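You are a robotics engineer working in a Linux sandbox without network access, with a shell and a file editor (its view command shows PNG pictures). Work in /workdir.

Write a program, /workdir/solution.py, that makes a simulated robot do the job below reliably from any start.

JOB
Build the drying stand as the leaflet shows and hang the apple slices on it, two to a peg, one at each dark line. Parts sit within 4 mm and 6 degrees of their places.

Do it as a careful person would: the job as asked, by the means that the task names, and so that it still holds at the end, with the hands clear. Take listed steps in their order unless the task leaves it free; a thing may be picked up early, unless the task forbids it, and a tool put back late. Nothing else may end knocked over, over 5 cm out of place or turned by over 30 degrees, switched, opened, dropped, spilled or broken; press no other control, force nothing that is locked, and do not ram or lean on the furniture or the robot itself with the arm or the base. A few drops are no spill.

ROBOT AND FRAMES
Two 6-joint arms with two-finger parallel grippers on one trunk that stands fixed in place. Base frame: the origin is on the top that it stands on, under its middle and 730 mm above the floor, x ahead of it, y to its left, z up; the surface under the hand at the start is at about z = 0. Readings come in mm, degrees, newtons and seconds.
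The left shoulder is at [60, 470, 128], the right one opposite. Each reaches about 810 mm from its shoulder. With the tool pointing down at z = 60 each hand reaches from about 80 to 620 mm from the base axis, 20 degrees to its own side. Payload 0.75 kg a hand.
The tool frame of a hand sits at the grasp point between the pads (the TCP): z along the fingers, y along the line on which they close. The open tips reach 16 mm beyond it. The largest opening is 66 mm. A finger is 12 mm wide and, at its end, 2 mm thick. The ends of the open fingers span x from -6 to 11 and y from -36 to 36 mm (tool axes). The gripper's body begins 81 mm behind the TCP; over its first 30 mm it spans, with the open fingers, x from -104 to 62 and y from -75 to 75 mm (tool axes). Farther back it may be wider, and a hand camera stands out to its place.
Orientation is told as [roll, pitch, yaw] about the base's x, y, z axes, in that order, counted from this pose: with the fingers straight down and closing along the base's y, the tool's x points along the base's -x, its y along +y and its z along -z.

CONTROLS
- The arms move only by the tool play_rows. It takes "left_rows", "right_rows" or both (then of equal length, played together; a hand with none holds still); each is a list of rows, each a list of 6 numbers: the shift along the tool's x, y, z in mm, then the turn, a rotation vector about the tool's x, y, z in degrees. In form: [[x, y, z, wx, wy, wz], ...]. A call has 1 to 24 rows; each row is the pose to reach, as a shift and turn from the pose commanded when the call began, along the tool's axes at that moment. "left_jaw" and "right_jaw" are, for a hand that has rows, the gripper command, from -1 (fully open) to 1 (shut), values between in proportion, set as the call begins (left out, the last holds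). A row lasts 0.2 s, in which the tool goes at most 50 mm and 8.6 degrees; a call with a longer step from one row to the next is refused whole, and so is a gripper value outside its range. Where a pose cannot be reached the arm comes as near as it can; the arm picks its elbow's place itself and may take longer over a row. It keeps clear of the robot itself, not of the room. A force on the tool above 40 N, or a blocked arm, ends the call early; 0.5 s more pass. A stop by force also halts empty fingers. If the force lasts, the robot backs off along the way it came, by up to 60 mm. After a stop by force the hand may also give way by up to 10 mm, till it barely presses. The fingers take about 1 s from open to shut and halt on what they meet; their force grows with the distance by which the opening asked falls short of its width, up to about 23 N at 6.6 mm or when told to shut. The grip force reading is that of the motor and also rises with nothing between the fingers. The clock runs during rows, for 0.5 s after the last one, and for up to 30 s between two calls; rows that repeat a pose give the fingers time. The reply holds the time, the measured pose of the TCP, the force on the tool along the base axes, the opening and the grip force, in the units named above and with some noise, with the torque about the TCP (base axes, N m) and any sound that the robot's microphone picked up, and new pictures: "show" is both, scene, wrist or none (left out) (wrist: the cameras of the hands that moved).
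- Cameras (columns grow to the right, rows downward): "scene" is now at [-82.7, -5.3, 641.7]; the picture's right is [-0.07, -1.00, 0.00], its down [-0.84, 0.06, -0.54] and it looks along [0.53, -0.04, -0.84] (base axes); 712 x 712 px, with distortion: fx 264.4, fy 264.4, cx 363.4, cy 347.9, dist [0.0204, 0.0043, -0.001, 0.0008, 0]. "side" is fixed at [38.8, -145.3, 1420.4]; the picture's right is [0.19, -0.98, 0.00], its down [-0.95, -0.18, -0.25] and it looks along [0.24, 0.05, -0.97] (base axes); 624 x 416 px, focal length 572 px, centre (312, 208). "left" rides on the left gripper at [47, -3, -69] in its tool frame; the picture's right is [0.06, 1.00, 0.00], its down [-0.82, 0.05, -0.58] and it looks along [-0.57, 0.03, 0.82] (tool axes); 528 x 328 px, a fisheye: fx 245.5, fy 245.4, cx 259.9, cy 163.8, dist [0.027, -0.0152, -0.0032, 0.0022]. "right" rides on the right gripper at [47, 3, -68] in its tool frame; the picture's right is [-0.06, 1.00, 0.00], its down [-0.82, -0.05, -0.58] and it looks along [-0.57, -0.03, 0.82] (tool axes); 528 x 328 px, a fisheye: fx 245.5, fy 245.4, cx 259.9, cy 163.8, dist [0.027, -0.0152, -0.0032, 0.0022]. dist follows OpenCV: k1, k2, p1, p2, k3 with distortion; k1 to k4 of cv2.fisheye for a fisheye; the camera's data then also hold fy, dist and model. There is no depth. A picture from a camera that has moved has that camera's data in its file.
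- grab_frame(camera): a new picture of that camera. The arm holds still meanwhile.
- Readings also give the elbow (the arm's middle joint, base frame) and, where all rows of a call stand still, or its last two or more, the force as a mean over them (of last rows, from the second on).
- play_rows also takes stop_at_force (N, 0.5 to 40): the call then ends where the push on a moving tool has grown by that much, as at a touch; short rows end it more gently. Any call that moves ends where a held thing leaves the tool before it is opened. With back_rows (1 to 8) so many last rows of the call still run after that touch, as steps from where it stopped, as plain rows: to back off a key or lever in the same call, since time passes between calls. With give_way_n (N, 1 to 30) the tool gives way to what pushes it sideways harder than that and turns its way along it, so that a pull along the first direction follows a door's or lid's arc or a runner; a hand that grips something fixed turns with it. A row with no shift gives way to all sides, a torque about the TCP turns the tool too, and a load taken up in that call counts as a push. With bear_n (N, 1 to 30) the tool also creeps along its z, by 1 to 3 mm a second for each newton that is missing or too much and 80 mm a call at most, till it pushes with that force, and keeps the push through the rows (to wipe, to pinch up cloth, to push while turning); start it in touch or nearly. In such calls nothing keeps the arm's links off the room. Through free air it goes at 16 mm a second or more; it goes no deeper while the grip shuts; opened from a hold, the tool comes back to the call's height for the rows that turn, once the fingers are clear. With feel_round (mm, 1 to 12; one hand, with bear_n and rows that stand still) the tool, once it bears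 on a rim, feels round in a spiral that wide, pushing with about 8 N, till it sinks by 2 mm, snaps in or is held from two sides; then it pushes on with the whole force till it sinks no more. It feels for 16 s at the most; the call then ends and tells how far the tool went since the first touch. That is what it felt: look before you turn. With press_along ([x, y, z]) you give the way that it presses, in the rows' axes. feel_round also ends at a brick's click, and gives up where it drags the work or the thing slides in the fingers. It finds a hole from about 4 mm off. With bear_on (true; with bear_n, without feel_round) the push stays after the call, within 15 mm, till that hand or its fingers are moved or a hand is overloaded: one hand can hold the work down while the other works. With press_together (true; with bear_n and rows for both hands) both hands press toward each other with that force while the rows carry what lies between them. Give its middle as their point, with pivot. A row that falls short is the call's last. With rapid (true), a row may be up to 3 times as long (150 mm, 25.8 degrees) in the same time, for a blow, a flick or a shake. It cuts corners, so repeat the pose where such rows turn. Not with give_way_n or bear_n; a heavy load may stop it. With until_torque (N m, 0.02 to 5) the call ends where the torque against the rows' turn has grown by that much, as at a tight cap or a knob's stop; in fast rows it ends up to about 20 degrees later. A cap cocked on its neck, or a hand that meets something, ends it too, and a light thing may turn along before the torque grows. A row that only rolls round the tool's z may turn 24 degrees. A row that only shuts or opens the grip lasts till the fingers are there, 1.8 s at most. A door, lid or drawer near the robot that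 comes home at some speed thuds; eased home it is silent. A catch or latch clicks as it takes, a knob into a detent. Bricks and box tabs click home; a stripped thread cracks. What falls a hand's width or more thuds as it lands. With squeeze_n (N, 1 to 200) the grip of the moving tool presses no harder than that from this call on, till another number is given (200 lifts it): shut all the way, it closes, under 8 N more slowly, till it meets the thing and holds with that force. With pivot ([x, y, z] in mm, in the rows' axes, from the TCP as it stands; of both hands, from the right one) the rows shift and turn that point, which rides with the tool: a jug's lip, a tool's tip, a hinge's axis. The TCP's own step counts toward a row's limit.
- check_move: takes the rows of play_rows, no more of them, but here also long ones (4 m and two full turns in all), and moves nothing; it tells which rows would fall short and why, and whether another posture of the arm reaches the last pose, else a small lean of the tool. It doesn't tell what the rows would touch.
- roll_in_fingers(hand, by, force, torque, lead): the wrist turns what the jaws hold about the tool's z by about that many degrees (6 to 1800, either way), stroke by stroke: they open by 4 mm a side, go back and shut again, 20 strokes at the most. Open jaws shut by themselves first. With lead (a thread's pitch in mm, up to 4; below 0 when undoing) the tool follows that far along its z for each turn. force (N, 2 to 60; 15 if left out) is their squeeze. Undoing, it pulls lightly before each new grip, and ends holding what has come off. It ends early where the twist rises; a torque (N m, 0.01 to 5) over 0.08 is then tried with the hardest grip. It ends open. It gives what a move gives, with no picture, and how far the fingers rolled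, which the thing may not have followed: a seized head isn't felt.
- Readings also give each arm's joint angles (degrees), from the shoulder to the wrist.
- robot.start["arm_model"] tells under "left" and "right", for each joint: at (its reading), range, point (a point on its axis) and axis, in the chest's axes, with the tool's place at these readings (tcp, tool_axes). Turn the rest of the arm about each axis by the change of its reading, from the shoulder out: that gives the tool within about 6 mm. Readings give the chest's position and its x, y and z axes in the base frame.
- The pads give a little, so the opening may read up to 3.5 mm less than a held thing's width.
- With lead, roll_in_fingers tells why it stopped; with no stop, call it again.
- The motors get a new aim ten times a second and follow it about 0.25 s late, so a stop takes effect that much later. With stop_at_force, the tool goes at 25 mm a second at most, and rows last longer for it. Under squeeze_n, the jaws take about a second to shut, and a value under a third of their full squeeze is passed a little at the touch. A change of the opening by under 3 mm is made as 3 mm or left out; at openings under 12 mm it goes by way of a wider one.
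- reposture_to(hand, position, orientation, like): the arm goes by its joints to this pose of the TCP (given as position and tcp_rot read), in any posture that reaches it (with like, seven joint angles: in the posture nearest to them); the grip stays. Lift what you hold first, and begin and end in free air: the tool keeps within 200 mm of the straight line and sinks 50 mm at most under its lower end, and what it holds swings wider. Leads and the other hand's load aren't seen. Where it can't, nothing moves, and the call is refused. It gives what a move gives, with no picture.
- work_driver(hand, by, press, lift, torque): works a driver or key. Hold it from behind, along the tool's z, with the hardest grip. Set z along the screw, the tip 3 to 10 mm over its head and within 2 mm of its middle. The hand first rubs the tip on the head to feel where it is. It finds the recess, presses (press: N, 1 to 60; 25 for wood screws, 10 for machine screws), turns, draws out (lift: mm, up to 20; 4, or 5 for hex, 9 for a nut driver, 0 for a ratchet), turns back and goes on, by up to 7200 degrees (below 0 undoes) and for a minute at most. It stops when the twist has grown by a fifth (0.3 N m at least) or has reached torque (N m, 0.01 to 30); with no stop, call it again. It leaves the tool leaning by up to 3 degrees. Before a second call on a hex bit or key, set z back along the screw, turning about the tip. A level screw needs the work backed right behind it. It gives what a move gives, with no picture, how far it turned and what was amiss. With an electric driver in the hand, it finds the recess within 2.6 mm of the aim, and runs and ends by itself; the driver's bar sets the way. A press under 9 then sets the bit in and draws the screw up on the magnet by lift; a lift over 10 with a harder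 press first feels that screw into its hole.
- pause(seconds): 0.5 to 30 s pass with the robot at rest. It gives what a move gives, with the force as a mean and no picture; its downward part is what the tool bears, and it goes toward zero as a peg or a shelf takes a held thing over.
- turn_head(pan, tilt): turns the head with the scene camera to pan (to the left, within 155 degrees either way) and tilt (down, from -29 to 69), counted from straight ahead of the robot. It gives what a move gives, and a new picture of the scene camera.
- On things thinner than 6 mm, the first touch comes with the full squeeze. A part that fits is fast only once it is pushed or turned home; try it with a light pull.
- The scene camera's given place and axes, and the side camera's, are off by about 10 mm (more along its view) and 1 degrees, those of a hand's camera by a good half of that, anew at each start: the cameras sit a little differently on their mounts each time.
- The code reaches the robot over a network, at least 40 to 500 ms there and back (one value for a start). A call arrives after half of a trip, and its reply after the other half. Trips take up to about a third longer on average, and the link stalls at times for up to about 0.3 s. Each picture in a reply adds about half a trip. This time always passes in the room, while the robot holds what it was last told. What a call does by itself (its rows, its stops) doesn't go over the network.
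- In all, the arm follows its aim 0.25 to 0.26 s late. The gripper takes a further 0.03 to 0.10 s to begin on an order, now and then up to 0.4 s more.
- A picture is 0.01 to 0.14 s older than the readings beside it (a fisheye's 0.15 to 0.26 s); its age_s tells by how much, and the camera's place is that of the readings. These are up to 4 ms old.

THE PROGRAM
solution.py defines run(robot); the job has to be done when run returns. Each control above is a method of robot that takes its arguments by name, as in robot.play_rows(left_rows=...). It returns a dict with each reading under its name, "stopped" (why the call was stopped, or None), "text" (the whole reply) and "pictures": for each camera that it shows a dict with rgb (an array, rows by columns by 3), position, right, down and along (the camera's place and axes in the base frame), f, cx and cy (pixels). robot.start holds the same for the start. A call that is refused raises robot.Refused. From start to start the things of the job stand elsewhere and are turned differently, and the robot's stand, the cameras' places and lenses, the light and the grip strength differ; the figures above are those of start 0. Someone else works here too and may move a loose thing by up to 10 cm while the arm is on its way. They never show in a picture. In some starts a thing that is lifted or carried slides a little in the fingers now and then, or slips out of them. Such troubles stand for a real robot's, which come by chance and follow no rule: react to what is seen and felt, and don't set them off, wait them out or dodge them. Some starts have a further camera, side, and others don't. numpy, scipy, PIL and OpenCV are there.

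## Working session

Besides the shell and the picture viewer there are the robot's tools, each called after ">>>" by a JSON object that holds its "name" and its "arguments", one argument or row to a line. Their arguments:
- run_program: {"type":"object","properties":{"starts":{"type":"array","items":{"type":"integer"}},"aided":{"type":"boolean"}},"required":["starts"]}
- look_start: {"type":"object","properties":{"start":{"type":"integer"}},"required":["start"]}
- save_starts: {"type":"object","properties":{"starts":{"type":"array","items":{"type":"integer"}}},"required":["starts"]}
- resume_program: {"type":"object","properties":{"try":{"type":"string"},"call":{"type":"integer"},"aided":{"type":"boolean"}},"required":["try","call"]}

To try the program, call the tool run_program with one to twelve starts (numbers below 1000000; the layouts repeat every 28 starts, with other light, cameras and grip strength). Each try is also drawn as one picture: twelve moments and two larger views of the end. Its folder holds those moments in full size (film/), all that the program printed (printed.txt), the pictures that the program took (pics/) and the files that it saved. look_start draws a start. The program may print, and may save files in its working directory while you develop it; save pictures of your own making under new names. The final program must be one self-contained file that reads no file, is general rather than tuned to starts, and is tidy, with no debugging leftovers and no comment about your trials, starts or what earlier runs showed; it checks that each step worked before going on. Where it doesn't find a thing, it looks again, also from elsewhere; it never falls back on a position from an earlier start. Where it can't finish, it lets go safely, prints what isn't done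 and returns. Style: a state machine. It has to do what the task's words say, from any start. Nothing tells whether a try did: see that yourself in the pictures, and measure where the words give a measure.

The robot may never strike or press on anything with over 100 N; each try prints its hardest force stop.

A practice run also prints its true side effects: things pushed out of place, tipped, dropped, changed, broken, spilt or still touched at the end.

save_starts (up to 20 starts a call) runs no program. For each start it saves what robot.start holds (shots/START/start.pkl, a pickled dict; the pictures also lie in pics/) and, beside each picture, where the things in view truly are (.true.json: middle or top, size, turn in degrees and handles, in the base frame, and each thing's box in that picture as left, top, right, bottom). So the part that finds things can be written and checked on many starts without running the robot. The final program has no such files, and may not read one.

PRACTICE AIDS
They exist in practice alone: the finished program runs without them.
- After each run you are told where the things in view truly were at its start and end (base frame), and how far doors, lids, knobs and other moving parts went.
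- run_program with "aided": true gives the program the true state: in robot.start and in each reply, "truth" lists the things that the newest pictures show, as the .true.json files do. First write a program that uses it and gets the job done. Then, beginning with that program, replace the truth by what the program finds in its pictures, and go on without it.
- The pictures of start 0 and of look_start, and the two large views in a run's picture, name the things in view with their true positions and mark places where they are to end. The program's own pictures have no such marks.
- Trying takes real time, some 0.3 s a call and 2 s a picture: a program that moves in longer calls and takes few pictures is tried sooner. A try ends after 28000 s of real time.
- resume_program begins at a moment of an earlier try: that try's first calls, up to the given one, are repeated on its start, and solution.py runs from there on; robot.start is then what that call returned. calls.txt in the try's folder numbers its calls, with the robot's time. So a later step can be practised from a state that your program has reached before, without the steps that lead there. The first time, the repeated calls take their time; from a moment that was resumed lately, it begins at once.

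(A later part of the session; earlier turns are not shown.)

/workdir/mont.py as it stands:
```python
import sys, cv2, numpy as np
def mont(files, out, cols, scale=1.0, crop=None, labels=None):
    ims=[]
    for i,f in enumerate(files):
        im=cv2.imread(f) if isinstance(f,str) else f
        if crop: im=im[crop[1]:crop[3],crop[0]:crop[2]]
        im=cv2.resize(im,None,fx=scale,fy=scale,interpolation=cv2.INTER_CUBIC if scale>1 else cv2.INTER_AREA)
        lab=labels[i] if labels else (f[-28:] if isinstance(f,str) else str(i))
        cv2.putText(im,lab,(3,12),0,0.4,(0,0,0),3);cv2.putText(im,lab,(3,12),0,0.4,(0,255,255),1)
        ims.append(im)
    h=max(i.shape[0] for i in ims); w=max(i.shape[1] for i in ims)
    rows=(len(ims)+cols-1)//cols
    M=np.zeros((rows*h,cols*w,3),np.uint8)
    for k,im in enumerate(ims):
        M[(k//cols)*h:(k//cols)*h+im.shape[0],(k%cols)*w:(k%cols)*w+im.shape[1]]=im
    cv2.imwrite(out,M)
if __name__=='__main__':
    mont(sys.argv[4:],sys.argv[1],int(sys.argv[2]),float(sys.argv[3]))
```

View /workdir/runs/044_start198/film.png

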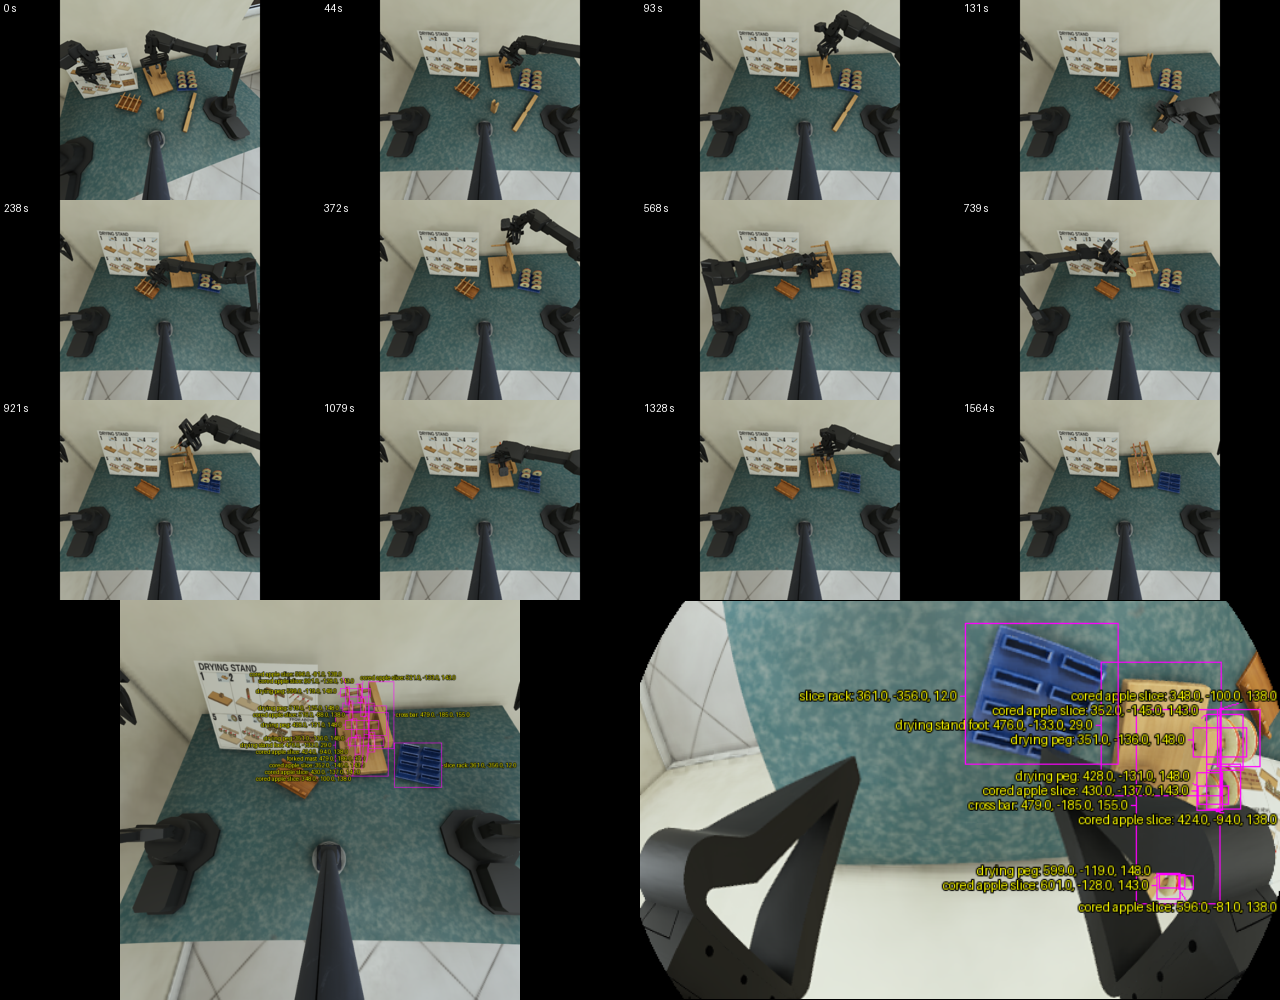

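```bash
cd /workdir; ls runs/044_start190/pics | grep png | awk -F_ '$1>455 && $1<490'; python - <<'E'
import glob,sys,cv2
sys.path.insert(0,'.')
from mont import mont
f=sorted(glob.glob('runs/044_start190/pics/*.png'))
f=[x for x in f if 458<int(x.split('/')[-1][:3])<484]
ims=[]
for x in f:
    im=cv2.imread(x)
    if 'scene' in x: im=cv2.resize(im[120:380,330:712],(528,328))
    ims.append(im)
mont(ims[:6],'v/a.png',3,0.8,labels=[x[-14:] for x in f[:6]])
E
```

```text
458_right.png
460_right.png
475_scene.png
476_scene.png
479_right.png
481_right.png
483_right.png
487_right.png
```

View /workdir/v/a.png

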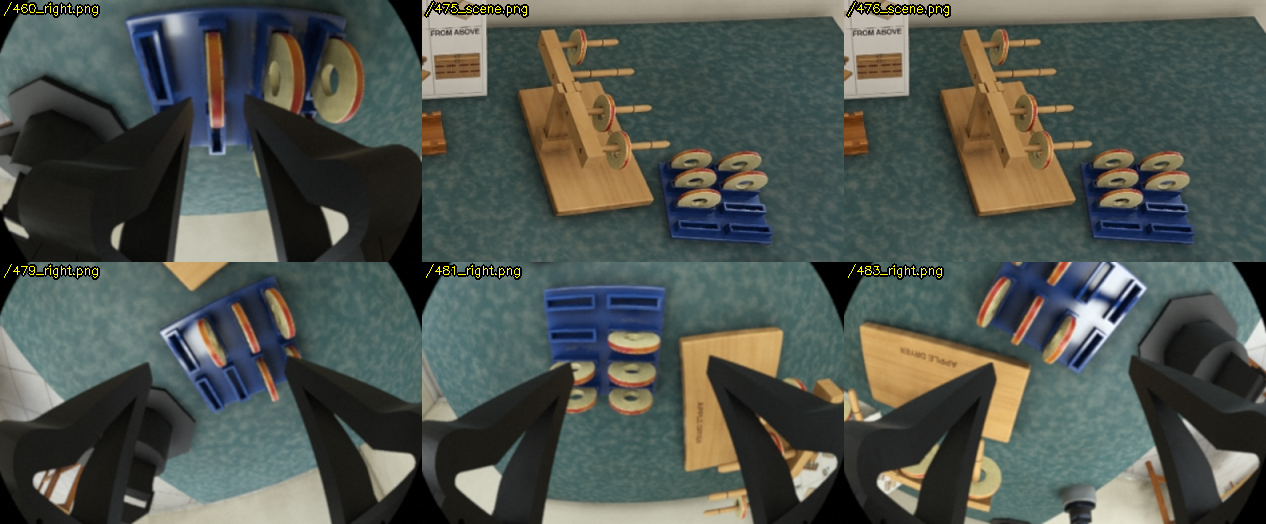

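```bash
cd /workdir; rm -rf runs/044_*/pics; cmp solution.py dev/built_044.py && echo same
```

```text
same
```

>>> {"name": "run_program", "arguments": {
  "starts": [200,201,202,203,204,205,206,207],
  "aided": false
}}

```text
start 200: the program ran to its end; ended at 1040 s after 542 calls; force stops 0; side effects: none; picture: runs/045_start200/film.png
truly, at the start (base frame, mm): drying stand foot middle [467.0, -132.0, 29.0], turned -2.0 degrees; forked mast middle [226.0, 223.0, 73.0], turned -19.0 degrees; cross bar middle [159.0, -98.0, 15.0], turned 71.0 degrees; drying peg middle [321.0, 165.0, 27.0], turned -86.0 degrees; cored apple slice middle [358.0, -296.0, 38.0], turned -94.0 degrees; cored apple slice middle [353.0, -376.0, 38.0], turned -94.0 degrees; drying peg middle [323.0, 122.0, 27.0], turned -86.0 degrees; cored apple slice middle [402.0, -299.0, 38.0], turned -94.0 degrees; cored apple slice middle [397.0, -379.0, 38.0], turned -94.0 degrees; drying peg middle [326.0, 81.0, 27.0], turned -86.0 degrees; cored apple slice middle [446.0, -302.0, 38.0], turned -94.0 degrees; cored apple slice middle [441.0, -382.0, 38.0], turned -94.0 degrees; drying peg middle [329.0, 39.0, 27.0], turned -86.0 degrees; cored apple slice middle [490.0, -305.0, 38.0], turned -94.0 degrees; cored apple slice middle [485.0, -385.0, 38.0], turned -94.0 degrees; leaflet middle [574.0, 231.0, 133.0], turned -83.0 degrees
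truly, at the end (base frame, mm): drying stand foot middle [467.0, -132.0, 29.0], turned -2.0 degrees; forked mast middle [469.0, -78.0, 97.0], turned -2.0 degrees; cross bar middle [469.0, -80.0, 155.0], turned 178.0 degrees; drying peg middle [340.0, -132.0, 148.0], turned -13.0 degrees; cored apple slice middle [591.0, -132.0, 143.0], turned -18.0 degrees; cored apple slice middle [421.0, -126.0, 143.0], turned 178.0 degrees; drying peg middle [421.0, -135.0, 148.0], turned -7.0 degrees; cored apple slice middle [514.0, -131.0, 143.0], turned 178.0 degrees; cored apple slice middle [339.0, -123.0, 143.0], turned -6.0 degrees; drying peg middle [514.0, -139.0, 148.0], turned -1.0 degrees; cored apple slice middle [587.0, -178.0, 138.0], turned 175.0 degrees; cored apple slice middle [419.0, -173.0, 138.0], turned -4.0 degrees; drying peg middle [590.0, -142.0, 148.0], turned -13.0 degrees; cored apple slice middle [514.0, -175.0, 138.0], turned -4.0 degrees; cored apple slice middle [337.0, -169.0, 138.0], turned -6.0 degrees; slice rack middle [422.0, -341.0, 12.0], turned -94.0 degrees
The stand is built and all slices hang at their lines.

start 201: the program ran to its end; ended at 1505 s after 698 calls; force stops 0; side effects: none; picture: runs/045_start201/film.png
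truly, at the start (base frame, mm): drying stand foot middle [413.0, -188.0, 29.0], turned -179.0 degrees; forked mast middle [309.0, 42.0, 73.0], turned -89.0 degrees; cross bar middle [175.0, -134.0, 15.0], turned -75.0 degrees; drying peg middle [312.0, 245.0, 27.0], turned -55.0 degrees; cored apple slice middle [237.0, -429.0, 38.0], turned -53.0 degrees; cored apple slice middle [285.0, -494.0, 38.0], turned -53.0 degrees; drying peg middle [336.0, 209.0, 27.0], turned -55.0 degrees; cored apple slice middle [273.0, -403.0, 38.0], turned -53.0 degrees; cored apple slice middle [320.0, -467.0, 38.0], turned -53.0 degrees; drying peg middle [360.0, 176.0, 27.0], turned -55.0 degrees; cored apple slice middle [308.0, -377.0, 38.0], turned -53.0 degrees; cored apple slice middle [356.0, -441.0, 38.0], turned -53.0 degrees; drying peg middle [383.0, 142.0, 27.0], turned -55.0 degrees; cored apple slice middle [343.0, -350.0, 38.0], turned -53.0 degrees; cored apple slice middle [391.0, -414.0, 38.0], turned -53.0 degrees; peg rest middle [340.0, 187.0, 14.0], turned -55.0 degrees
truly, at the end (base frame, mm): drying stand foot middle [413.0, -188.0, 29.0], turned -179.0 degrees; forked mast middle [413.0, -241.0, 97.0], turned -179.0 degrees; cross bar middle [413.0, -239.0, 155.0], turned 1.0 degrees; drying peg middle [286.0, -185.0, 148.0], turned -177.0 degrees; cored apple slice middle [367.0, -191.0, 143.0], turned 24.0 degrees; cored apple slice middle [286.0, -193.0, 143.0], turned 178.0 degrees; drying peg middle [368.0, -183.0, 148.0], turned -175.0 degrees; cored apple slice middle [539.0, -189.0, 143.0], turned -179.0 degrees; cored apple slice middle [456.0, -192.0, 143.0], turned -177.0 degrees; drying peg middle [457.0, -181.0, 148.0], turned -177.0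 degrees; cored apple slice middle [368.0, -147.0, 138.0], turned 7.0 degrees; cored apple slice middle [540.0, -142.0, 138.0], turned 13.0 degrees; drying peg middle [539.0, -180.0, 148.0], turned -179.0 degrees; cored apple slice middle [285.0, -149.0, 138.0], turned -179.0 degrees; cored apple slice middle [456.0, -146.0, 138.0], turned 8.0 degrees; slice rack middle [314.0, -422.0, 12.0], turned -53.0 degrees
Trouble in PICK: the right arm was stopped: stopped in row 8 (right hand): the held thing left the tool; the commanded pose is now the measured one
Trouble in HAND_OVER: the mast is not where it should be
Trouble in PUSH: the left arm can't reach there
The stand is built and all slices hang at their lines.

start 202: the program ran to its end; ended at 1215 s after 566 calls; force stops 0; side effects: none; picture: runs/045_start202/film.png
truly, at the start (base frame, mm): drying stand foot middle [444.0, -126.0, 29.0], turned -84.0 degrees; forked mast middle [198.0, -37.0, 73.0], turned 137.0 degrees; cross bar middle [276.0, -271.0, 15.0], turned 85.0 degrees; drying peg middle [424.0, 249.0, 27.0], turned -105.0 degrees; cored apple slice middle [441.0, -377.0, 38.0], turned -100.0 degrees; cored apple slice middle [428.0, -456.0, 38.0], turned -100.0 degrees; drying peg middle [412.0, 206.0, 27.0], turned -105.0 degrees; cored apple slice middle [485.0, -384.0, 38.0], turned -100.0 degrees; cored apple slice middle [471.0, -463.0, 38.0], turned -100.0 degrees; drying peg middle [402.0, 167.0, 27.0], turned -105.0 degrees; cored apple slice middle [528.0, -392.0, 38.0], turned -100.0 degrees; cored apple slice middle [515.0, -470.0, 38.0], turned -100.0 degrees; drying peg middle [391.0, 127.0, 27.0], turned -105.0 degrees; cored apple slice middle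 [572.0, -399.0, 38.0], turned -100.0 degrees; cored apple slice middle [558.0, -478.0, 38.0], turned -100.0 degrees; peg rest middle [398.0, 190.0, 14.0], turned -105.0 degrees
truly, at the end (base frame, mm): drying stand foot middle [444.0, -126.0, 29.0], turned -84.0 degrees; forked mast middle [497.0, -121.0, 97.0], turned 96.0 degrees; cross bar middle [496.0, -121.0, 155.0], turned -84.0 degrees; drying peg middle [451.0, -252.0, 148.0], turned 91.0 degrees; cored apple slice middle [436.0, -1.0, 143.0], turned 119.0 degrees; cored apple slice middle [453.0, -168.0, 143.0], turned 99.0 degrees; drying peg middle [443.0, -170.0, 148.0], turned 92.0 degrees; cored apple slice middle [446.0, -84.0, 143.0], turned -81.0 degrees; cored apple slice middle [461.0, -251.0, 143.0], turned 97.0 degrees; drying peg middle [435.0, -84.0, 148.0], turned -92.0 degrees; cored apple slice middle [389.0, -9.0, 138.0], turned -82.0 degrees; cored apple slice middle [407.0, -172.0, 138.0], turned -88.0 degrees; drying peg middle [427.0, -4.0, 148.0], turned -87.0 degrees; cored apple slice middle [398.0, -89.0, 138.0], turned -82.0 degrees; cored apple slice middle [416.0, -254.0, 138.0], turned -86.0 degrees; slice rack middle [497.0, -427.0, 12.0], turned -99.0 degrees
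The stand is built and all slices hang at their lines.

start 203: the program ran to its end; ended at 1136 s after 558 calls; force stops 0; side effects: none; picture: runs/045_start203/film.png
truly, at the start (base frame, mm): drying stand foot middle [392.0, -165.0, 29.0], turned 166.0 degrees; forked mast middle [260.0, 261.0, 73.0], turned 73.0 degrees; cross bar middle [138.0, -165.0, 15.0], turned -90.0 degrees; drying peg middle [424.0, 145.0, 27.0], turned -113.0 degrees; cored apple slice middle [419.0, -387.0, 38.0], turned -79.0 degrees; cored apple slice middle [434.0, -466.0, 38.0], turned -79.0 degrees; drying peg middle [407.0, 105.0, 27.0], turned -113.0 degrees; cored apple slice middle [462.0, -379.0, 38.0], turned -79.0 degrees; cored apple slice middle [477.0, -457.0, 38.0], turned -79.0 degrees; drying peg middle [391.0, 68.0, 27.0], turned -113.0 degrees; cored apple slice middle [505.0, -371.0, 38.0], turned -79.0 degrees; cored apple slice middle [520.0, -449.0, 38.0], turned -79.0 degrees; drying peg middle [374.0, 29.0, 27.0], turned -113.0 degrees; cored apple slice middle [548.0, -362.0, 38.0], turned -79.0 degrees; cored apple slice middle [563.0, -441.0, 38.0], turned -79.0 degrees; peg rest middle [389.0, 90.0, 14.0], turned -113.0 degrees
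truly, at the end (base frame, mm): drying stand foot middle [392.0, -165.0, 29.0], turned 166.0 degrees; forked mast middle [378.0, -217.0, 97.0], turned -14.0 degrees; cross bar middle [378.0, -215.0, 155.0], turned -14.0 degrees; drying peg middle [272.0, -129.0, 148.0], turned 164.0 degrees; cored apple slice middle [348.0, -159.0, 143.0], turned 168.0 degrees; cored apple slice middle [510.0, -200.0, 143.0], turned -3.0 degrees; drying peg middle [350.0, -149.0, 148.0], turned 166.0 degrees; cored apple slice middle [270.0, -138.0, 143.0], turned -9.0 degrees; cored apple slice middle [431.0, -181.0, 143.0], turned 169.0 degrees; drying peg middle [434.0, -170.0, 148.0], turned 166.0 degrees; cored apple slice middle [360.0, -114.0, 138.0], turned 167.0 degrees; cored apple slice middle [521.0, -154.0, 138.0], turned -2.0 degrees; drying peg middle [513.0, -190.0, 148.0], turned 168.0 degrees; cored apple slice middle [281.0, -94.0, 138.0], turned 167.0 degrees; cored apple slice middle [441.0, -134.0, 138.0], turned -6.0 degrees; slice rack middle [488.0, -415.0, 12.0], turned -79.0 degrees
The stand is built and all slices hang at their lines.

start 204: the program ran to its end; ended at 1149 s after 566 calls; force stops 0; side effects: none; picture: runs/045_start204/film.png
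truly, at the start (base frame, mm): drying stand foot middle [533.0, -207.0, 29.0], turned -167.0 degrees; forked mast middle [202.0, -94.0, 73.0], turned 135.0 degrees; cross bar middle [298.0, -125.0, 15.0], turned -93.0 degrees; drying peg middle [397.0, 257.0, 27.0], turned -94.0 degrees; cored apple slice middle [260.0, -440.0, 38.0], turned -73.0 degrees; cored apple slice middle [284.0, -517.0, 38.0], turned -73.0 degrees; drying peg middle [394.0, 213.0, 27.0], turned -94.0 degrees; cored apple slice middle [302.0, -427.0, 38.0], turned -73.0 degrees; cored apple slice middle [326.0, -504.0, 38.0], turned -73.0 degrees; drying peg middle [391.0, 173.0, 27.0], turned -94.0 degrees; cored apple slice middle [344.0, -415.0, 38.0], turned -73.0 degrees; cored apple slice middle [368.0, -491.0, 38.0], turned -73.0 degrees; drying peg middle [388.0, 131.0, 27.0], turned -94.0 degrees; cored apple slice middle [387.0, -402.0, 38.0], turned -73.0 degrees; cored apple slice middle [410.0, -478.0, 38.0], turned -73.0 degrees; peg rest middle [383.0, 194.0, 14.0], turned -94.0 degrees
truly, at the end (base frame, mm): drying stand foot middle [533.0, -207.0, 29.0], turned -167.0 degrees; forked mast middle [545.0, -259.0, 97.0], turned 13.0 degrees; cross bar middle [544.0, -258.0, 155.0], turned -167.0 degrees; drying peg middle [411.0, -230.0, 148.0], turned -17.0 degrees; cored apple slice middle [491.0, -220.0, 143.0], turned 34.0 degrees; cored apple slice middle [653.0, -183.0, 143.0], turned 38.0 degrees; drying peg middle [489.0, -211.0, 148.0], turned 7.0 degrees; cored apple slice middle [412.0, -239.0, 143.0], turned 16.0 degrees; cored apple slice middle [580.0, -200.0, 143.0], turned 33.0 degrees; drying peg middle [577.0, -192.0, 148.0], turned -170.0 degrees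; cored apple slice middle [482.0, -177.0, 138.0], turned 15.0 degrees; cored apple slice middle [643.0, -138.0, 138.0], turned 19.0 degrees; drying peg middle [652.0, -173.0, 148.0], turned -165.0 degrees; cored apple slice middle [404.0, -196.0, 138.0], turned -169.0 degrees; cored apple slice middle [569.0, -157.0, 138.0], turned 22.0 degrees; slice rack middle [335.0, -459.0, 12.0], turned -73.0 degrees
The stand is built and all slices hang at their lines.

start 205: the program ran to its end; ended at 1331 s after 599 calls; force stops 0; side effects: none; picture: runs/045_start205/film.png
truly, at the start (base frame, mm): drying stand foot middle [455.0, -136.0, 29.0], turned -95.0 degrees; forked mast middle [277.0, 116.0, 73.0], turned -81.0 degrees; cross bar middle [151.0, -53.0, 15.0], turned -85.0 degrees; drying peg middle [491.0, 211.0, 27.0], turned -107.0 degrees; cored apple slice middle [458.0, -399.0, 38.0], turned -115.0 degrees; cored apple slice middle [425.0, -471.0, 38.0], turned -115.0 degrees; drying peg middle [478.0, 170.0, 27.0], turned -107.0 degrees; cored apple slice middle [498.0, -417.0, 38.0], turned -115.0 degrees; cored apple slice middle [465.0, -490.0, 38.0], turned -115.0 degrees; drying peg middle [466.0, 131.0, 27.0], turned -107.0 degrees; cored apple slice middle [538.0, -435.0, 38.0], turned -115.0 degrees; cored apple slice middle [505.0, -508.0, 38.0], turned -115.0 degrees; drying peg middle [454.0, 91.0, 27.0], turned -107.0 degrees; cored apple slice middle [578.0, -454.0, 38.0], turned -115.0 degrees; cored apple slice middle [545.0, -526.0, 38.0], turned -115.0 degrees; peg rest middle [463.0, 154.0, 14.0], turned -107.0 degrees
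truly, at the end (base frame, mm): drying stand foot middle [413.0, -177.0, 29.0], turned -94.0 degrees; forked mast middle [466.0, -181.0, 97.0], turned -94.0 degrees; cross bar middle [465.0, -181.0, 155.0], turned 86.0 degrees; drying peg middle [398.0, -302.0, 148.0], turned 81.0 degrees; cored apple slice middle [423.0, -54.0, 143.0], turned 97.0 degrees; cored apple slice middle [413.0, -224.0, 143.0], turned 89.0 degrees; drying peg middle [404.0, -223.0, 148.0], turned 86.0 degrees; cored apple slice middle [420.0, -134.0, 143.0], turned -95.0 degrees; cored apple slice middle [408.0, -303.0, 143.0], turned 91.0 degrees; drying peg middle [411.0, -132.0, 148.0], turned 81.0 degrees; cored apple slice middle [379.0, -52.0, 138.0], turned 89.0 degrees; cored apple slice middle [367.0, -221.0, 138.0], turned 89.0 degrees; drying peg middle [416.0, -53.0, 148.0], turned -98.0 degrees; cored apple slice middle [372.0, -129.0, 138.0], turned 92.0 degrees; cored apple slice middle [362.0, -298.0, 138.0], turned -96.0 degrees; slice rack middle [501.0, -462.0, 12.0], turned -115.0 degrees
Trouble in BRING: the foot is not where it should be
The stand is built and all slices hang at their lines.

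start 206: the program ran to its end; ended at 1272 s after 561 calls; force stops 0; side effects: none; picture: runs/045_start206/film.png
truly, at the start (base frame, mm): drying stand foot middle [441.0, -90.0, 29.0], turned -94.0 degrees; forked mast middle [305.0, 167.0, 73.0], turned 2.0 degrees; cross bar middle [222.0, -65.0, 15.0], turned 98.0 degrees; drying peg middle [445.0, 311.0, 27.0], turned -101.0 degrees; cored apple slice middle [348.0, -372.0, 38.0], turned -99.0 degrees; cored apple slice middle [336.0, -451.0, 38.0], turned -99.0 degrees; drying peg middle [437.0, 269.0, 27.0], turned -101.0 degrees; cored apple slice middle [392.0, -379.0, 38.0], turned -99.0 degrees; cored apple slice middle [380.0, -458.0, 38.0], turned -99.0 degrees; drying peg middle [430.0, 229.0, 27.0], turned -101.0 degrees; cored apple slice middle [435.0, -385.0, 38.0], turned -99.0 degrees; cored apple slice middle [424.0, -464.0, 38.0], turned -99.0 degrees; drying peg middle [422.0, 188.0, 27.0], turned -101.0 degrees; cored apple slice middle [479.0, -392.0, 38.0], turned -99.0 degrees; cored apple slice middle [467.0, -471.0, 38.0], turned -99.0 degrees; peg rest middle [424.0, 251.0, 14.0], turned -101.0 degrees
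truly, at the end (base frame, mm): drying stand foot middle [441.0, -90.0, 29.0], turned -94.0 degrees; forked mast middle [494.0, -94.0, 97.0], turned -94.0 degrees; cross bar middle [492.0, -94.0, 155.0], turned 86.0 degrees; drying peg middle [428.0, -214.0, 148.0], turned 81.0 degrees; cored apple slice middle [452.0, 34.0, 143.0], turned 92.0 degrees; cored apple slice middle [441.0, -133.0, 143.0], turned 89.0 degrees; drying peg middle [433.0, -133.0, 148.0], turned 83.0 degrees; cored apple slice middle [447.0, -46.0, 143.0], turned -92.0 degrees; cored apple slice middle [436.0, -214.0, 143.0], turned -96.0 degrees; drying peg middle [438.0, -45.0, 148.0], turned -98.0 degrees; cored apple slice middle [407.0, 39.0, 138.0], turned 93.0 degrees; cored apple slice middle [397.0, -129.0, 138.0], turned 86.0 degrees; drying peg middle [443.0, 36.0, 148.0], turned -99.0 degrees; cored apple slice middle [401.0, -43.0, 138.0], turned -94.0 degrees; cored apple slice middle [391.0, -212.0, 138.0], turned 87.0 degrees; slice rack middle [407.0, -422.0, 12.0], turned -99.0 degrees
The stand is built and all slices hang at their lines.

start 207: the program ran to its end; ended at 1308 s after 529 calls; force stops 0; side effects: none; picture: runs/045_start207/film.png
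truly, at the start (base frame, mm): drying stand foot middle [423.0, -174.0, 29.0], turned 179.0 degrees; forked mast middle [172.0, 107.0, 73.0], turned -65.0 degrees; cross bar middle [112.0, -122.0, 15.0], turned -87.0 degrees; drying peg middle [325.0, 192.0, 27.0], turned -89.0 degrees; cored apple slice middle [214.0, -331.0, 38.0], turned -90.0 degrees; cored apple slice middle [215.0, -411.0, 38.0], turned -90.0 degrees; drying peg middle [326.0, 148.0, 27.0], turned -89.0 degrees; cored apple slice middle [258.0, -331.0, 38.0], turned -90.0 degrees; cored apple slice middle [259.0, -411.0, 38.0], turned -90.0 degrees; drying peg middle [327.0, 108.0, 27.0], turned -89.0 degrees; cored apple slice middle [302.0, -330.0, 38.0], turned -90.0 degrees; cored apple slice middle [303.0, -410.0, 38.0], turned -90.0 degrees; drying peg middle [328.0, 66.0, 27.0], turned -89.0 degrees; cored apple slice middle [346.0, -330.0, 38.0], turned -90.0 degrees; cored apple slice middle [347.0, -410.0, 38.0], turned -90.0 degrees; leaflet middle [548.0, 152.0, 133.0], turned -93.0 degrees
truly, at the end (base frame, mm): drying stand foot middle [423.0, -174.0, 29.0], turned 179.0 degrees; forked mast middle [422.0, -228.0, 97.0], turned 179.0 degrees; cross bar middle [421.0, -226.0, 155.0], turned -1.0 degrees; drying peg middle [299.0, -166.0, 148.0], turned 176.0 degrees; cored apple slice middle [299.0, -176.0, 143.0], turned -1.0 degrees; cored apple slice middle [379.0, -178.0, 143.0], turned -5.0 degrees; drying peg middle [379.0, -168.0, 148.0], turned -179.0 degrees; cored apple slice middle [467.0, -181.0, 143.0], turned 179.0 degrees; cored apple slice middle [547.0, -180.0, 143.0], turned 7.0 degrees; drying peg middle [469.0, -170.0, 148.0], turned 179.0 degrees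; cored apple slice middle [548.0, -134.0, 138.0], turned 21.0 degrees; cored apple slice middle [382.0, -132.0, 138.0], turned 178.0 degrees; drying peg middle [547.0, -172.0, 148.0], turned 170.0 degrees; cored apple slice middle [471.0, -133.0, 138.0], turned 4.0 degrees; cored apple slice middle [302.0, -128.0, 138.0], turned 180.0 degrees; slice rack middle [281.0, -371.0, 12.0], turned -90.0 degrees
The stand is built and all slices hang at their lines.
```

>>> {"name": "run_program", "arguments": {
  "starts": [208,209,210,211,212,213,214,215],
  "aided": false
}}

```text
start 208: the program ran to its end; ended at 1132 s after 541 calls; force stops 0; side effects: none; picture: runs/046_start208/film.png
truly, at the start (base frame, mm): drying stand foot middle [315.0, -176.0, 29.0], turned -88.0 degrees; forked mast middle [129.0, -4.0, 73.0], turned 40.0 degrees; cross bar middle [46.0, -124.0, 15.0], turned -164.0 degrees; drying peg middle [366.0, 171.0, 27.0], turned -96.0 degrees; cored apple slice middle [232.0, -400.0, 38.0], turned -105.0 degrees; cored apple slice middle [212.0, -477.0, 38.0], turned -105.0 degrees; drying peg middle [361.0, 127.0, 27.0], turned -96.0 degrees; cored apple slice middle [275.0, -411.0, 38.0], turned -105.0 degrees; cored apple slice middle [254.0, -488.0, 38.0], turned -105.0 degrees; drying peg middle [357.0, 87.0, 27.0], turned -96.0 degrees; cored apple slice middle [317.0, -423.0, 38.0], turned -105.0 degrees; cored apple slice middle [296.0, -500.0, 38.0], turned -105.0 degrees; drying peg middle [353.0, 45.0, 27.0], turned -96.0 degrees; cored apple slice middle [360.0, -434.0, 38.0], turned -105.0 degrees; cored apple slice middle [339.0, -511.0, 38.0], turned -105.0 degrees; peg rest middle [349.0, 108.0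, 14.0], turned -96.0 degrees
truly, at the end (base frame, mm): drying stand foot middle [315.0, -176.0, 29.0], turned -88.0 degrees; forked mast middle [368.0, -174.0, 97.0], turned 92.0 degrees; cross bar middle [366.0, -174.0, 155.0], turned -88.0 degrees; drying peg middle [314.0, -300.0, 148.0], turned -58.0 degrees; cored apple slice middle [314.0, -49.0, 143.0], turned 94.0 degrees; cored apple slice middle [321.0, -220.0, 143.0], turned 94.0 degrees; drying peg middle [311.0, -222.0, 148.0], turned -88.0 degrees; cored apple slice middle [315.0, -133.0, 143.0], turned 100.0 degrees; cored apple slice middle [323.0, -299.0, 143.0], turned -87.0 degrees; drying peg middle [308.0, -133.0, 148.0], turned -90.0 degrees; cored apple slice middle [266.0, -49.0, 138.0], turned 94.0 degrees; cored apple slice middle [275.0, -224.0, 138.0], turned -87.0 degrees; drying peg middle [304.0, -49.0, 148.0], turned -94.0 degrees; cored apple slice middle [270.0, -137.0, 138.0], turned 96.0 degrees; cored apple slice middle [278.0, -302.0, 138.0], turned -90.0 degrees; slice rack middle [286.0, -456.0, 12.0], turned -105.0 degrees
The stand is built and all slices hang at their lines.

start 209: the program ran to its end; ended at 1394 s after 645 calls; force stops 0; side effects: none; picture: runs/046_start209/film.png
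truly, at the start (base frame, mm): drying stand foot middle [353.0, -129.0, 29.0], turned 86.0 degrees; forked mast middle [253.0, 102.0, 73.0], turned 168.0 degrees; cross bar middle [111.0, 2.0, 15.0], turned 99.0 degrees; drying peg middle [427.0, 217.0, 27.0], turned -105.0 degrees; cored apple slice middle [283.0, -485.0, 38.0], turned -58.0 degrees; cored apple slice middle [326.0, -552.0, 38.0], turned -58.0 degrees; drying peg middle [416.0, 175.0, 27.0], turned -105.0 degrees; cored apple slice middle [320.0, -461.0, 38.0], turned -58.0 degrees; cored apple slice middle [363.0, -528.0, 38.0], turned -58.0 degrees; drying peg middle [405.0, 136.0, 27.0], turned -105.0 degrees; cored apple slice middle [358.0, -437.0, 38.0], turned -58.0 degrees; cored apple slice middle [400.0, -505.0, 38.0], turned -58.0 degrees; drying peg middle [394.0, 96.0, 27.0], turned -105.0 degrees; cored apple slice middle [395.0, -414.0, 38.0], turned -58.0 degrees; cored apple slice middle [438.0, -481.0, 38.0], turned -58.0 degrees; peg rest middle [401.0, 159.0, 14.0], turned -105.0 degrees
truly, at the end (base frame, mm): drying stand foot middle [353.0, -129.0, 29.0], turned 86.0 degrees; forked mast middle [300.0, -126.0, 97.0], turned 86.0 degrees; cross bar middle [302.0, -126.0, 155.0], turned 86.0 degrees; drying peg middle [349.0, -256.0, 148.0], turned -97.0 degrees; cored apple slice middle [385.0, -260.0, 138.0], turned -94.0 degrees; cored apple slice middle [400.0, -92.0, 137.0], turned -98.0 degrees; drying peg middle [356.0, -173.0, 148.0], turned -93.0 degrees; cored apple slice middle [347.0, -172.0, 143.0], turned -94.0 degrees; cored apple slice middle [340.0, -255.0, 143.0], turned 82.0 degrees; drying peg middle [363.0, -88.0, 148.0], turned -65.0 degrees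; cored apple slice middle [359.0, -4.0, 143.0], turned 63.0 degrees; cored apple slice middle [392.0, -173.0, 138.0], turned 82.0 degrees; drying peg middle [369.0, -6.0, 148.0], turned 87.0 degrees; cored apple slice middle [354.0, -88.0, 143.0], turned 77.0 degrees; cored apple slice middle [407.0, -8.0, 137.0], turned 63.0 degrees; slice rack middle [360.0, -483.0, 12.0], turned -57.0 degrees
Trouble in PICK: the slice3 is not where it should be
Trouble in PICK: the slice3 is not where it should be
Trouble in PICK: the slice7 is not where it should be
The stand is built and all slices hang at their lines.

start 210: the program ran to its end; ended at 1348 s after 566 calls; force stops 0; side effects: none; picture: runs/046_start210/film.png
truly, at the start (base frame, mm): drying stand foot middle [397.0, -158.0, 29.0], turned 104.0 degrees; forked mast middle [170.0, 111.0, 73.0], turned 3.0 degrees; cross bar middle [208.0, -209.0, 15.0], turned -102.0 degrees; drying peg middle [395.0, 203.0, 27.0], turned -75.0 degrees; cored apple slice middle [401.0, -396.0, 38.0], turned -88.0 degrees; cored apple slice middle [403.0, -476.0, 38.0], turned -88.0 degrees; drying peg middle [406.0, 160.0, 27.0], turned -75.0 degrees; cored apple slice middle [445.0, -395.0, 38.0], turned -88.0 degrees; cored apple slice middle [447.0, -475.0, 38.0], turned -88.0 degrees; drying peg middle [416.0, 121.0, 27.0], turned -75.0 degrees; cored apple slice middle [489.0, -393.0, 38.0], turned -88.0 degrees; cored apple slice middle [491.0, -473.0, 38.0], turned -88.0 degrees; drying peg middle [427.0, 81.0, 27.0], turned -75.0 degrees; cored apple slice middle [533.0, -392.0, 38.0], turned -88.0 degrees; cored apple slice middle [535.0, -472.0, 38.0], turned -88.0 degrees; peg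 rest middle [401.0, 138.0, 14.0], turned -75.0 degrees
truly, at the end (base frame, mm): drying stand foot middle [397.0, -158.0, 29.0], turned 104.0 degrees; forked mast middle [345.0, -172.0, 97.0], turned -76.0 degrees; cross bar middle [347.0, -172.0, 155.0], turned 104.0 degrees; drying peg middle [432.0, -278.0, 148.0], turned 134.0 degrees; cored apple slice middle [363.0, -38.0, 143.0], turned 82.0 degrees; cored apple slice middle [404.0, -207.0, 143.0], turned 95.0 degrees; drying peg middle [414.0, -203.0, 148.0], turned 131.0 degrees; cored apple slice middle [382.0, -116.0, 143.0], turned 87.0 degrees; cored apple slice middle [423.0, -281.0, 143.0], turned 99.0 degrees; drying peg middle [391.0, -114.0, 148.0], turned 108.0 degrees; cored apple slice middle [408.0, -28.0, 138.0], turned 88.0 degrees; cored apple slice middle [451.0, -197.0, 138.0], turned 95.0 degrees; drying peg middle [372.0, -37.0, 148.0], turned 107.0 degrees; cored apple slice middle [426.0, -105.0, 138.0], turned 89.0 degrees; cored apple slice middle [467.0, -267.0, 138.0], turned 89.0 degrees; slice rack middle [465.0, -434.0, 12.0], turned -88.0 degrees
The stand is built and all slices hang at their lines.

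start 211: the program ran to its end; ended at 1263 s after 600 calls; force stops 0; side effects: none; picture: runs/046_start211/film.png
truly, at the start (base frame, mm): drying stand foot middle [552.0, -181.0, 29.0], turned -173.0 degrees; forked mast middle [230.0, -189.0, 73.0], turned -164.0 degrees; cross bar middle [305.0, 21.0, 15.0], turned -174.0 degrees; drying peg middle [456.0, 218.0, 27.0], turned -118.0 degrees; cored apple slice middle [399.0, -453.0, 38.0], turned -63.0 degrees; cored apple slice middle [436.0, -525.0, 38.0], turned -63.0 degrees; drying peg middle [436.0, 180.0, 27.0], turned -118.0 degrees; cored apple slice middle [439.0, -433.0, 38.0], turned -63.0 degrees; cored apple slice middle [475.0, -505.0, 38.0], turned -63.0 degrees; drying peg middle [417.0, 144.0, 27.0], turned -118.0 degrees; cored apple slice middle [478.0, -413.0, 38.0], turned -63.0 degrees; cored apple slice middle [514.0, -485.0, 38.0], turned -63.0 degrees; drying peg middle [397.0, 107.0, 27.0], turned -118.0 degrees; cored apple slice middle [517.0, -393.0, 38.0], turned -63.0 degrees; cored apple slice middle [553.0, -465.0, 38.0], turned -63.0 degrees; peg rest middle [417.0, 167.0, 14.0], turned -118.0 degrees
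truly, at the end (base frame, mm): drying stand foot middle [552.0, -181.0, 29.0], turned -173.0 degrees; forked mast middle [558.0, -234.0, 97.0], turned -173.0 degrees; cross bar middle [557.0, -233.0, 155.0], turned -173.0 degrees; drying peg middle [427.0, -191.0, 148.0], turned 8.0 degrees; cored apple slice middle [508.0, -190.0, 143.0], turned -173.0 degrees; cored apple slice middle [676.0, -169.0, 143.0], turned 30.0 degrees; drying peg middle [507.0, -181.0, 148.0], turned 7.0 degrees; cored apple slice middle [427.0, -199.0, 143.0], turned 9.0 degrees; cored apple slice middle [598.0, -179.0, 143.0], turned 29.0 degrees; drying peg middle [596.0, -170.0, 148.0], turned 8.0 degrees; cored apple slice middle [504.0, -144.0, 138.0], turned -173.0 degrees; cored apple slice middle [669.0, -124.0, 138.0], turned 12.0 degrees; drying peg middle [674.0, -160.0, 148.0], turned 12.0 degrees; cored apple slice middle [423.0, -155.0, 138.0], turned -173.0 degrees; cored apple slice middle [591.0, -132.0, 138.0], turned 17.0 degrees; slice rack middle [476.0, -459.0, 12.0], turned -63.0 degrees
The stand is built and all slices hang at their lines.

start 212: the program ran to its end; ended at 1553 s after 755 calls; force stops 0; side effects: none; picture: runs/046_start212/film.png
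truly, at the start (base frame, mm): drying stand foot middle [342.0, -53.0, 29.0], turned 0.0 degrees; forked mast middle [53.0, 269.0, 73.0], turned 83.0 degrees; cross bar middle [-6.0, 131.0, 15.0], turned 161.0 degrees; drying peg middle [233.0, 361.0, 27.0], turned -114.0 degrees; cored apple slice middle [155.0, -229.0, 38.0], turned -99.0 degrees; cored apple slice middle [143.0, -308.0, 38.0], turned -99.0 degrees; drying peg middle [215.0, 321.0, 27.0], turned -114.0 degrees; cored apple slice middle [199.0, -236.0, 38.0], turned -99.0 degrees; cored apple slice middle [187.0, -315.0, 38.0], turned -99.0 degrees; drying peg middle [199.0, 284.0, 27.0], turned -114.0 degrees; cored apple slice middle [242.0, -243.0, 38.0], turned -99.0 degrees; cored apple slice middle [230.0, -322.0, 38.0], turned -99.0 degrees; drying peg middle [182.0, 246.0, 27.0], turned -114.0 degrees; cored apple slice middle [286.0, -249.0, 38.0], turned -99.0 degrees; cored apple slice middle [274.0, -328.0, 38.0], turned -99.0 degrees; leaflet middle [484.0, 383.0, 133.0], turned -97.0 degrees
truly, at the end (base frame, mm): drying stand foot middle [342.0, -53.0, 29.0], turned 0.0 degrees; forked mast middle [342.0, 1.0, 97.0], turned 180.0 degrees; cross bar middle [342.0, -1.0, 155.0], turned 180.0 degrees; drying peg middle [217.0, -57.0, 148.0], turned 1.0 degrees; cored apple slice middle [294.0, -95.0, 138.0], turned -180.0 degrees; cored apple slice middle [297.0, -51.0, 143.0], turned 172.0 degrees; drying peg middle [296.0, -58.0, 148.0], turned -5.0 degrees; cored apple slice middle [468.0, -97.0, 138.0], turned -5.0 degrees; cored apple slice middle [468.0, -52.0, 143.0], turned -5.0 degrees; drying peg middle [387.0, -58.0, 148.0], turned 179.0 degrees; cored apple slice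 middle [217.0, -93.0, 138.0], turned -179.0 degrees; cored apple slice middle [218.0, -49.0, 143.0], turned 178.0 degrees; drying peg middle [467.0, -60.0, 148.0], turned 179.0 degrees; cored apple slice middle [388.0, -95.0, 138.0], turned -6.0 degrees; cored apple slice middle [387.0, -49.0, 143.0], turned 179.0 degrees; leaflet middle [484.0, 383.0, 133.0], turned -97.0 degrees
Trouble in PICK: the left arm finds no free way
Trouble in BRING: the left arm finds no free way
Trouble in CHECK: the peg2 doesn't show at its place
The stand is built and all slices hang at their lines.

start 213: the program ran to its end; ended at 1067 s after 542 calls; force stops 0; side effects: none; picture: runs/046_start213/film.png
truly, at the start (base frame, mm): drying stand foot middle [363.0, -134.0, 29.0], turned -96.0 degrees; forked mast middle [438.0, 259.0, 73.0], turned -89.0 degrees; cross bar middle [166.0, -81.0, 15.0], turned 101.0 degrees; drying peg middle [287.0, 229.0, 27.0], turned -74.0 degrees; cored apple slice middle [340.0, -392.0, 38.0], turned -93.0 degrees; cored apple slice middle [336.0, -472.0, 38.0], turned -93.0 degrees; drying peg middle [300.0, 187.0, 27.0], turned -74.0 degrees; cored apple slice middle [384.0, -394.0, 38.0], turned -93.0 degrees; cored apple slice middle [379.0, -474.0, 38.0], turned -93.0 degrees; drying peg middle [311.0, 148.0, 27.0], turned -74.0 degrees; cored apple slice middle [428.0, -397.0, 38.0], turned -93.0 degrees; cored apple slice middle [423.0, -476.0, 38.0], turned -93.0 degrees; drying peg middle [323.0, 108.0, 27.0], turned -74.0 degrees; cored apple slice middle [472.0, -399.0, 38.0], turned -93.0 degrees; cored apple slice middle [467.0, -479.0, 38.0], turned -93.0 degrees; peg rest middle [296.0, 165.0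, 14.0], turned -74.0 degrees
truly, at the end (base frame, mm): drying stand foot middle [363.0, -134.0, 29.0], turned -96.0 degrees; forked mast middle [416.0, -139.0, 97.0], turned -96.0 degrees; cross bar middle [414.0, -140.0, 155.0], turned -96.0 degrees; drying peg middle [344.0, -258.0, 148.0], turned 83.0 degrees; cored apple slice middle [380.0, -10.0, 143.0], turned 90.0 degrees; cored apple slice middle [362.0, -181.0, 143.0], turned 86.0 degrees; drying peg middle [353.0, -179.0, 148.0], turned -100.0 degrees; cored apple slice middle [371.0, -88.0, 143.0], turned 87.0 degrees; cored apple slice middle [354.0, -260.0, 143.0], turned 86.0 degrees; drying peg middle [362.0, -87.0, 148.0], turned -102.0 degrees; cored apple slice middle [334.0, -4.0, 138.0], turned 88.0 degrees; cored apple slice middle [316.0, -175.0, 138.0], turned 86.0 degrees; drying peg middle [370.0, -9.0, 148.0], turned -98.0 degrees; cored apple slice middle [326.0, -83.0, 138.0], turned 84.0 degrees; cored apple slice middle [309.0, -254.0, 138.0], turned -97.0 degrees; slice rack middle [403.0, -435.0, 12.0], turned -93.0 degrees
The stand is built and all slices hang at their lines.

start 214: the program ran to its end; ended at 1338 s after 560 calls; force stops 0; side effects: none; picture: runs/046_start214/film.png
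truly, at the start (base frame, mm): drying stand foot middle [460.0, -133.0, 29.0], turned -90.0 degrees; forked mast middle [212.0, -168.0, 73.0], turned -37.0 degrees; cross bar middle [316.0, -181.0, 15.0], turned -83.0 degrees; drying peg middle [395.0, 231.0, 27.0], turned -91.0 degrees; cored apple slice middle [292.0, -409.0, 38.0], turned -102.0 degrees; cored apple slice middle [275.0, -487.0, 38.0], turned -102.0 degrees; drying peg middle [394.0, 188.0, 27.0], turned -91.0 degrees; cored apple slice middle [335.0, -418.0, 38.0], turned -102.0 degrees; cored apple slice middle [318.0, -496.0, 38.0], turned -102.0 degrees; drying peg middle [394.0, 147.0, 27.0], turned -91.0 degrees; cored apple slice middle [378.0, -427.0, 38.0], turned -102.0 degrees; cored apple slice middle [361.0, -506.0, 38.0], turned -102.0 degrees; drying peg middle [394.0, 105.0, 27.0], turned -91.0 degrees; cored apple slice middle [421.0, -437.0, 38.0], turned -102.0 degrees; cored apple slice middle [404.0, -515.0, 38.0], turned -102.0 degrees; peg rest middle [384.0, 167.0, 14.0], turned -91.0 degrees
truly, at the end (base frame, mm): drying stand foot middle [460.0, -133.0, 29.0], turned -90.0 degrees; forked mast middle [514.0, -133.0, 97.0], turned -90.0 degrees; cross bar middle [512.0, -133.0, 155.0], turned -90.0 degrees; drying peg middle [455.0, -257.0, 148.0], turned 88.0 degrees; cored apple slice middle [462.0, -10.0, 143.0], turned 102.0 degrees; cored apple slice middle [465.0, -176.0, 143.0], turned -85.0 degrees; drying peg middle [455.0, -177.0, 148.0], turned 90.0 degrees; cored apple slice middle [465.0, -90.0, 143.0], turned -87.0 degrees; cored apple slice middle [464.0, -258.0, 143.0], turned 92.0 degrees; drying peg middle [455.0, -90.0, 148.0], turned -92.0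 degrees; cored apple slice middle [419.0, -11.0, 138.0], turned -86.0 degrees; cored apple slice middle [418.0, -176.0, 138.0], turned -94.0 degrees; drying peg middle [456.0, -10.0, 148.0], turned -92.0 degrees; cored apple slice middle [418.0, -92.0, 138.0], turned -89.0 degrees; cored apple slice middle [418.0, -256.0, 138.0], turned -92.0 degrees; slice rack middle [347.0, -462.0, 12.0], turned -103.0 degrees
The stand is built and all slices hang at their lines.

start 215: the program ran to its end; ended at 1126 s after 554 calls; force stops 0; side effects: none; picture: runs/046_start215/film.png
truly, at the start (base frame, mm): drying stand foot middle [528.0, -124.0, 29.0], turned -2.0 degrees; forked mast middle [347.0, 283.0, 73.0], turned -116.0 degrees; cross bar middle [187.0, -255.0, 15.0], turned 121.0 degrees; drying peg middle [382.0, 152.0, 27.0], turned -122.0 degrees; cored apple slice middle [411.0, -302.0, 38.0], turned -85.0 degrees; cored apple slice middle [418.0, -382.0, 38.0], turned -85.0 degrees; drying peg middle [359.0, 115.0, 27.0], turned -122.0 degrees; cored apple slice middle [455.0, -299.0, 38.0], turned -85.0 degrees; cored apple slice middle [462.0, -378.0, 38.0], turned -85.0 degrees; drying peg middle [337.0, 81.0, 27.0], turned -122.0 degrees; cored apple slice middle [498.0, -295.0, 38.0], turned -85.0 degrees; cored apple slice middle [505.0, -374.0, 38.0], turned -85.0 degrees; drying peg middle [315.0, 46.0, 27.0], turned -122.0 degrees; cored apple slice middle [542.0, -291.0, 38.0], turned -85.0 degrees; cored apple slice middle [549.0, -371.0, 38.0], turned -85.0 degrees; peg rest middle [340.0, 104.0, 14.0], turned -122.0 degrees
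truly, at the end (base frame, mm): drying stand foot middle [528.0, -124.0, 29.0], turned -3.0 degrees; forked mast middle [530.0, -70.0, 97.0], turned 177.0 degrees; cross bar middle [530.0, -72.0, 155.0], turned 177.0 degrees; drying peg middle [401.0, -124.0, 148.0], turned 175.0 degrees; cored apple slice middle [652.0, -127.0, 143.0], turned 172.0 degrees; cored apple slice middle [480.0, -118.0, 143.0], turned 173.0 degrees; drying peg middle [480.0, -127.0, 148.0], turned -14.0 degrees; cored apple slice middle [572.0, -124.0, 143.0], turned 169.0 degrees; cored apple slice middle [401.0, -115.0, 143.0], turned -5.0 degrees; drying peg middle [571.0, -131.0, 148.0], turned -13.0 degrees; cored apple slice middle [650.0, -173.0, 137.0], turned 170.0 degrees; cored apple slice middle [479.0, -164.0, 138.0], turned 174.0 degrees; drying peg middle [651.0, -136.0, 148.0], turned -150.0 degrees; cored apple slice middle [567.0, -168.0, 138.0], turned 174.0 degrees; cored apple slice middle [398.0, -161.0, 138.0], turned 178.0 degrees; slice rack middle [480.0, -337.0, 12.0], turned -85.0 degrees
The stand is built and all slices hang at their lines.
```

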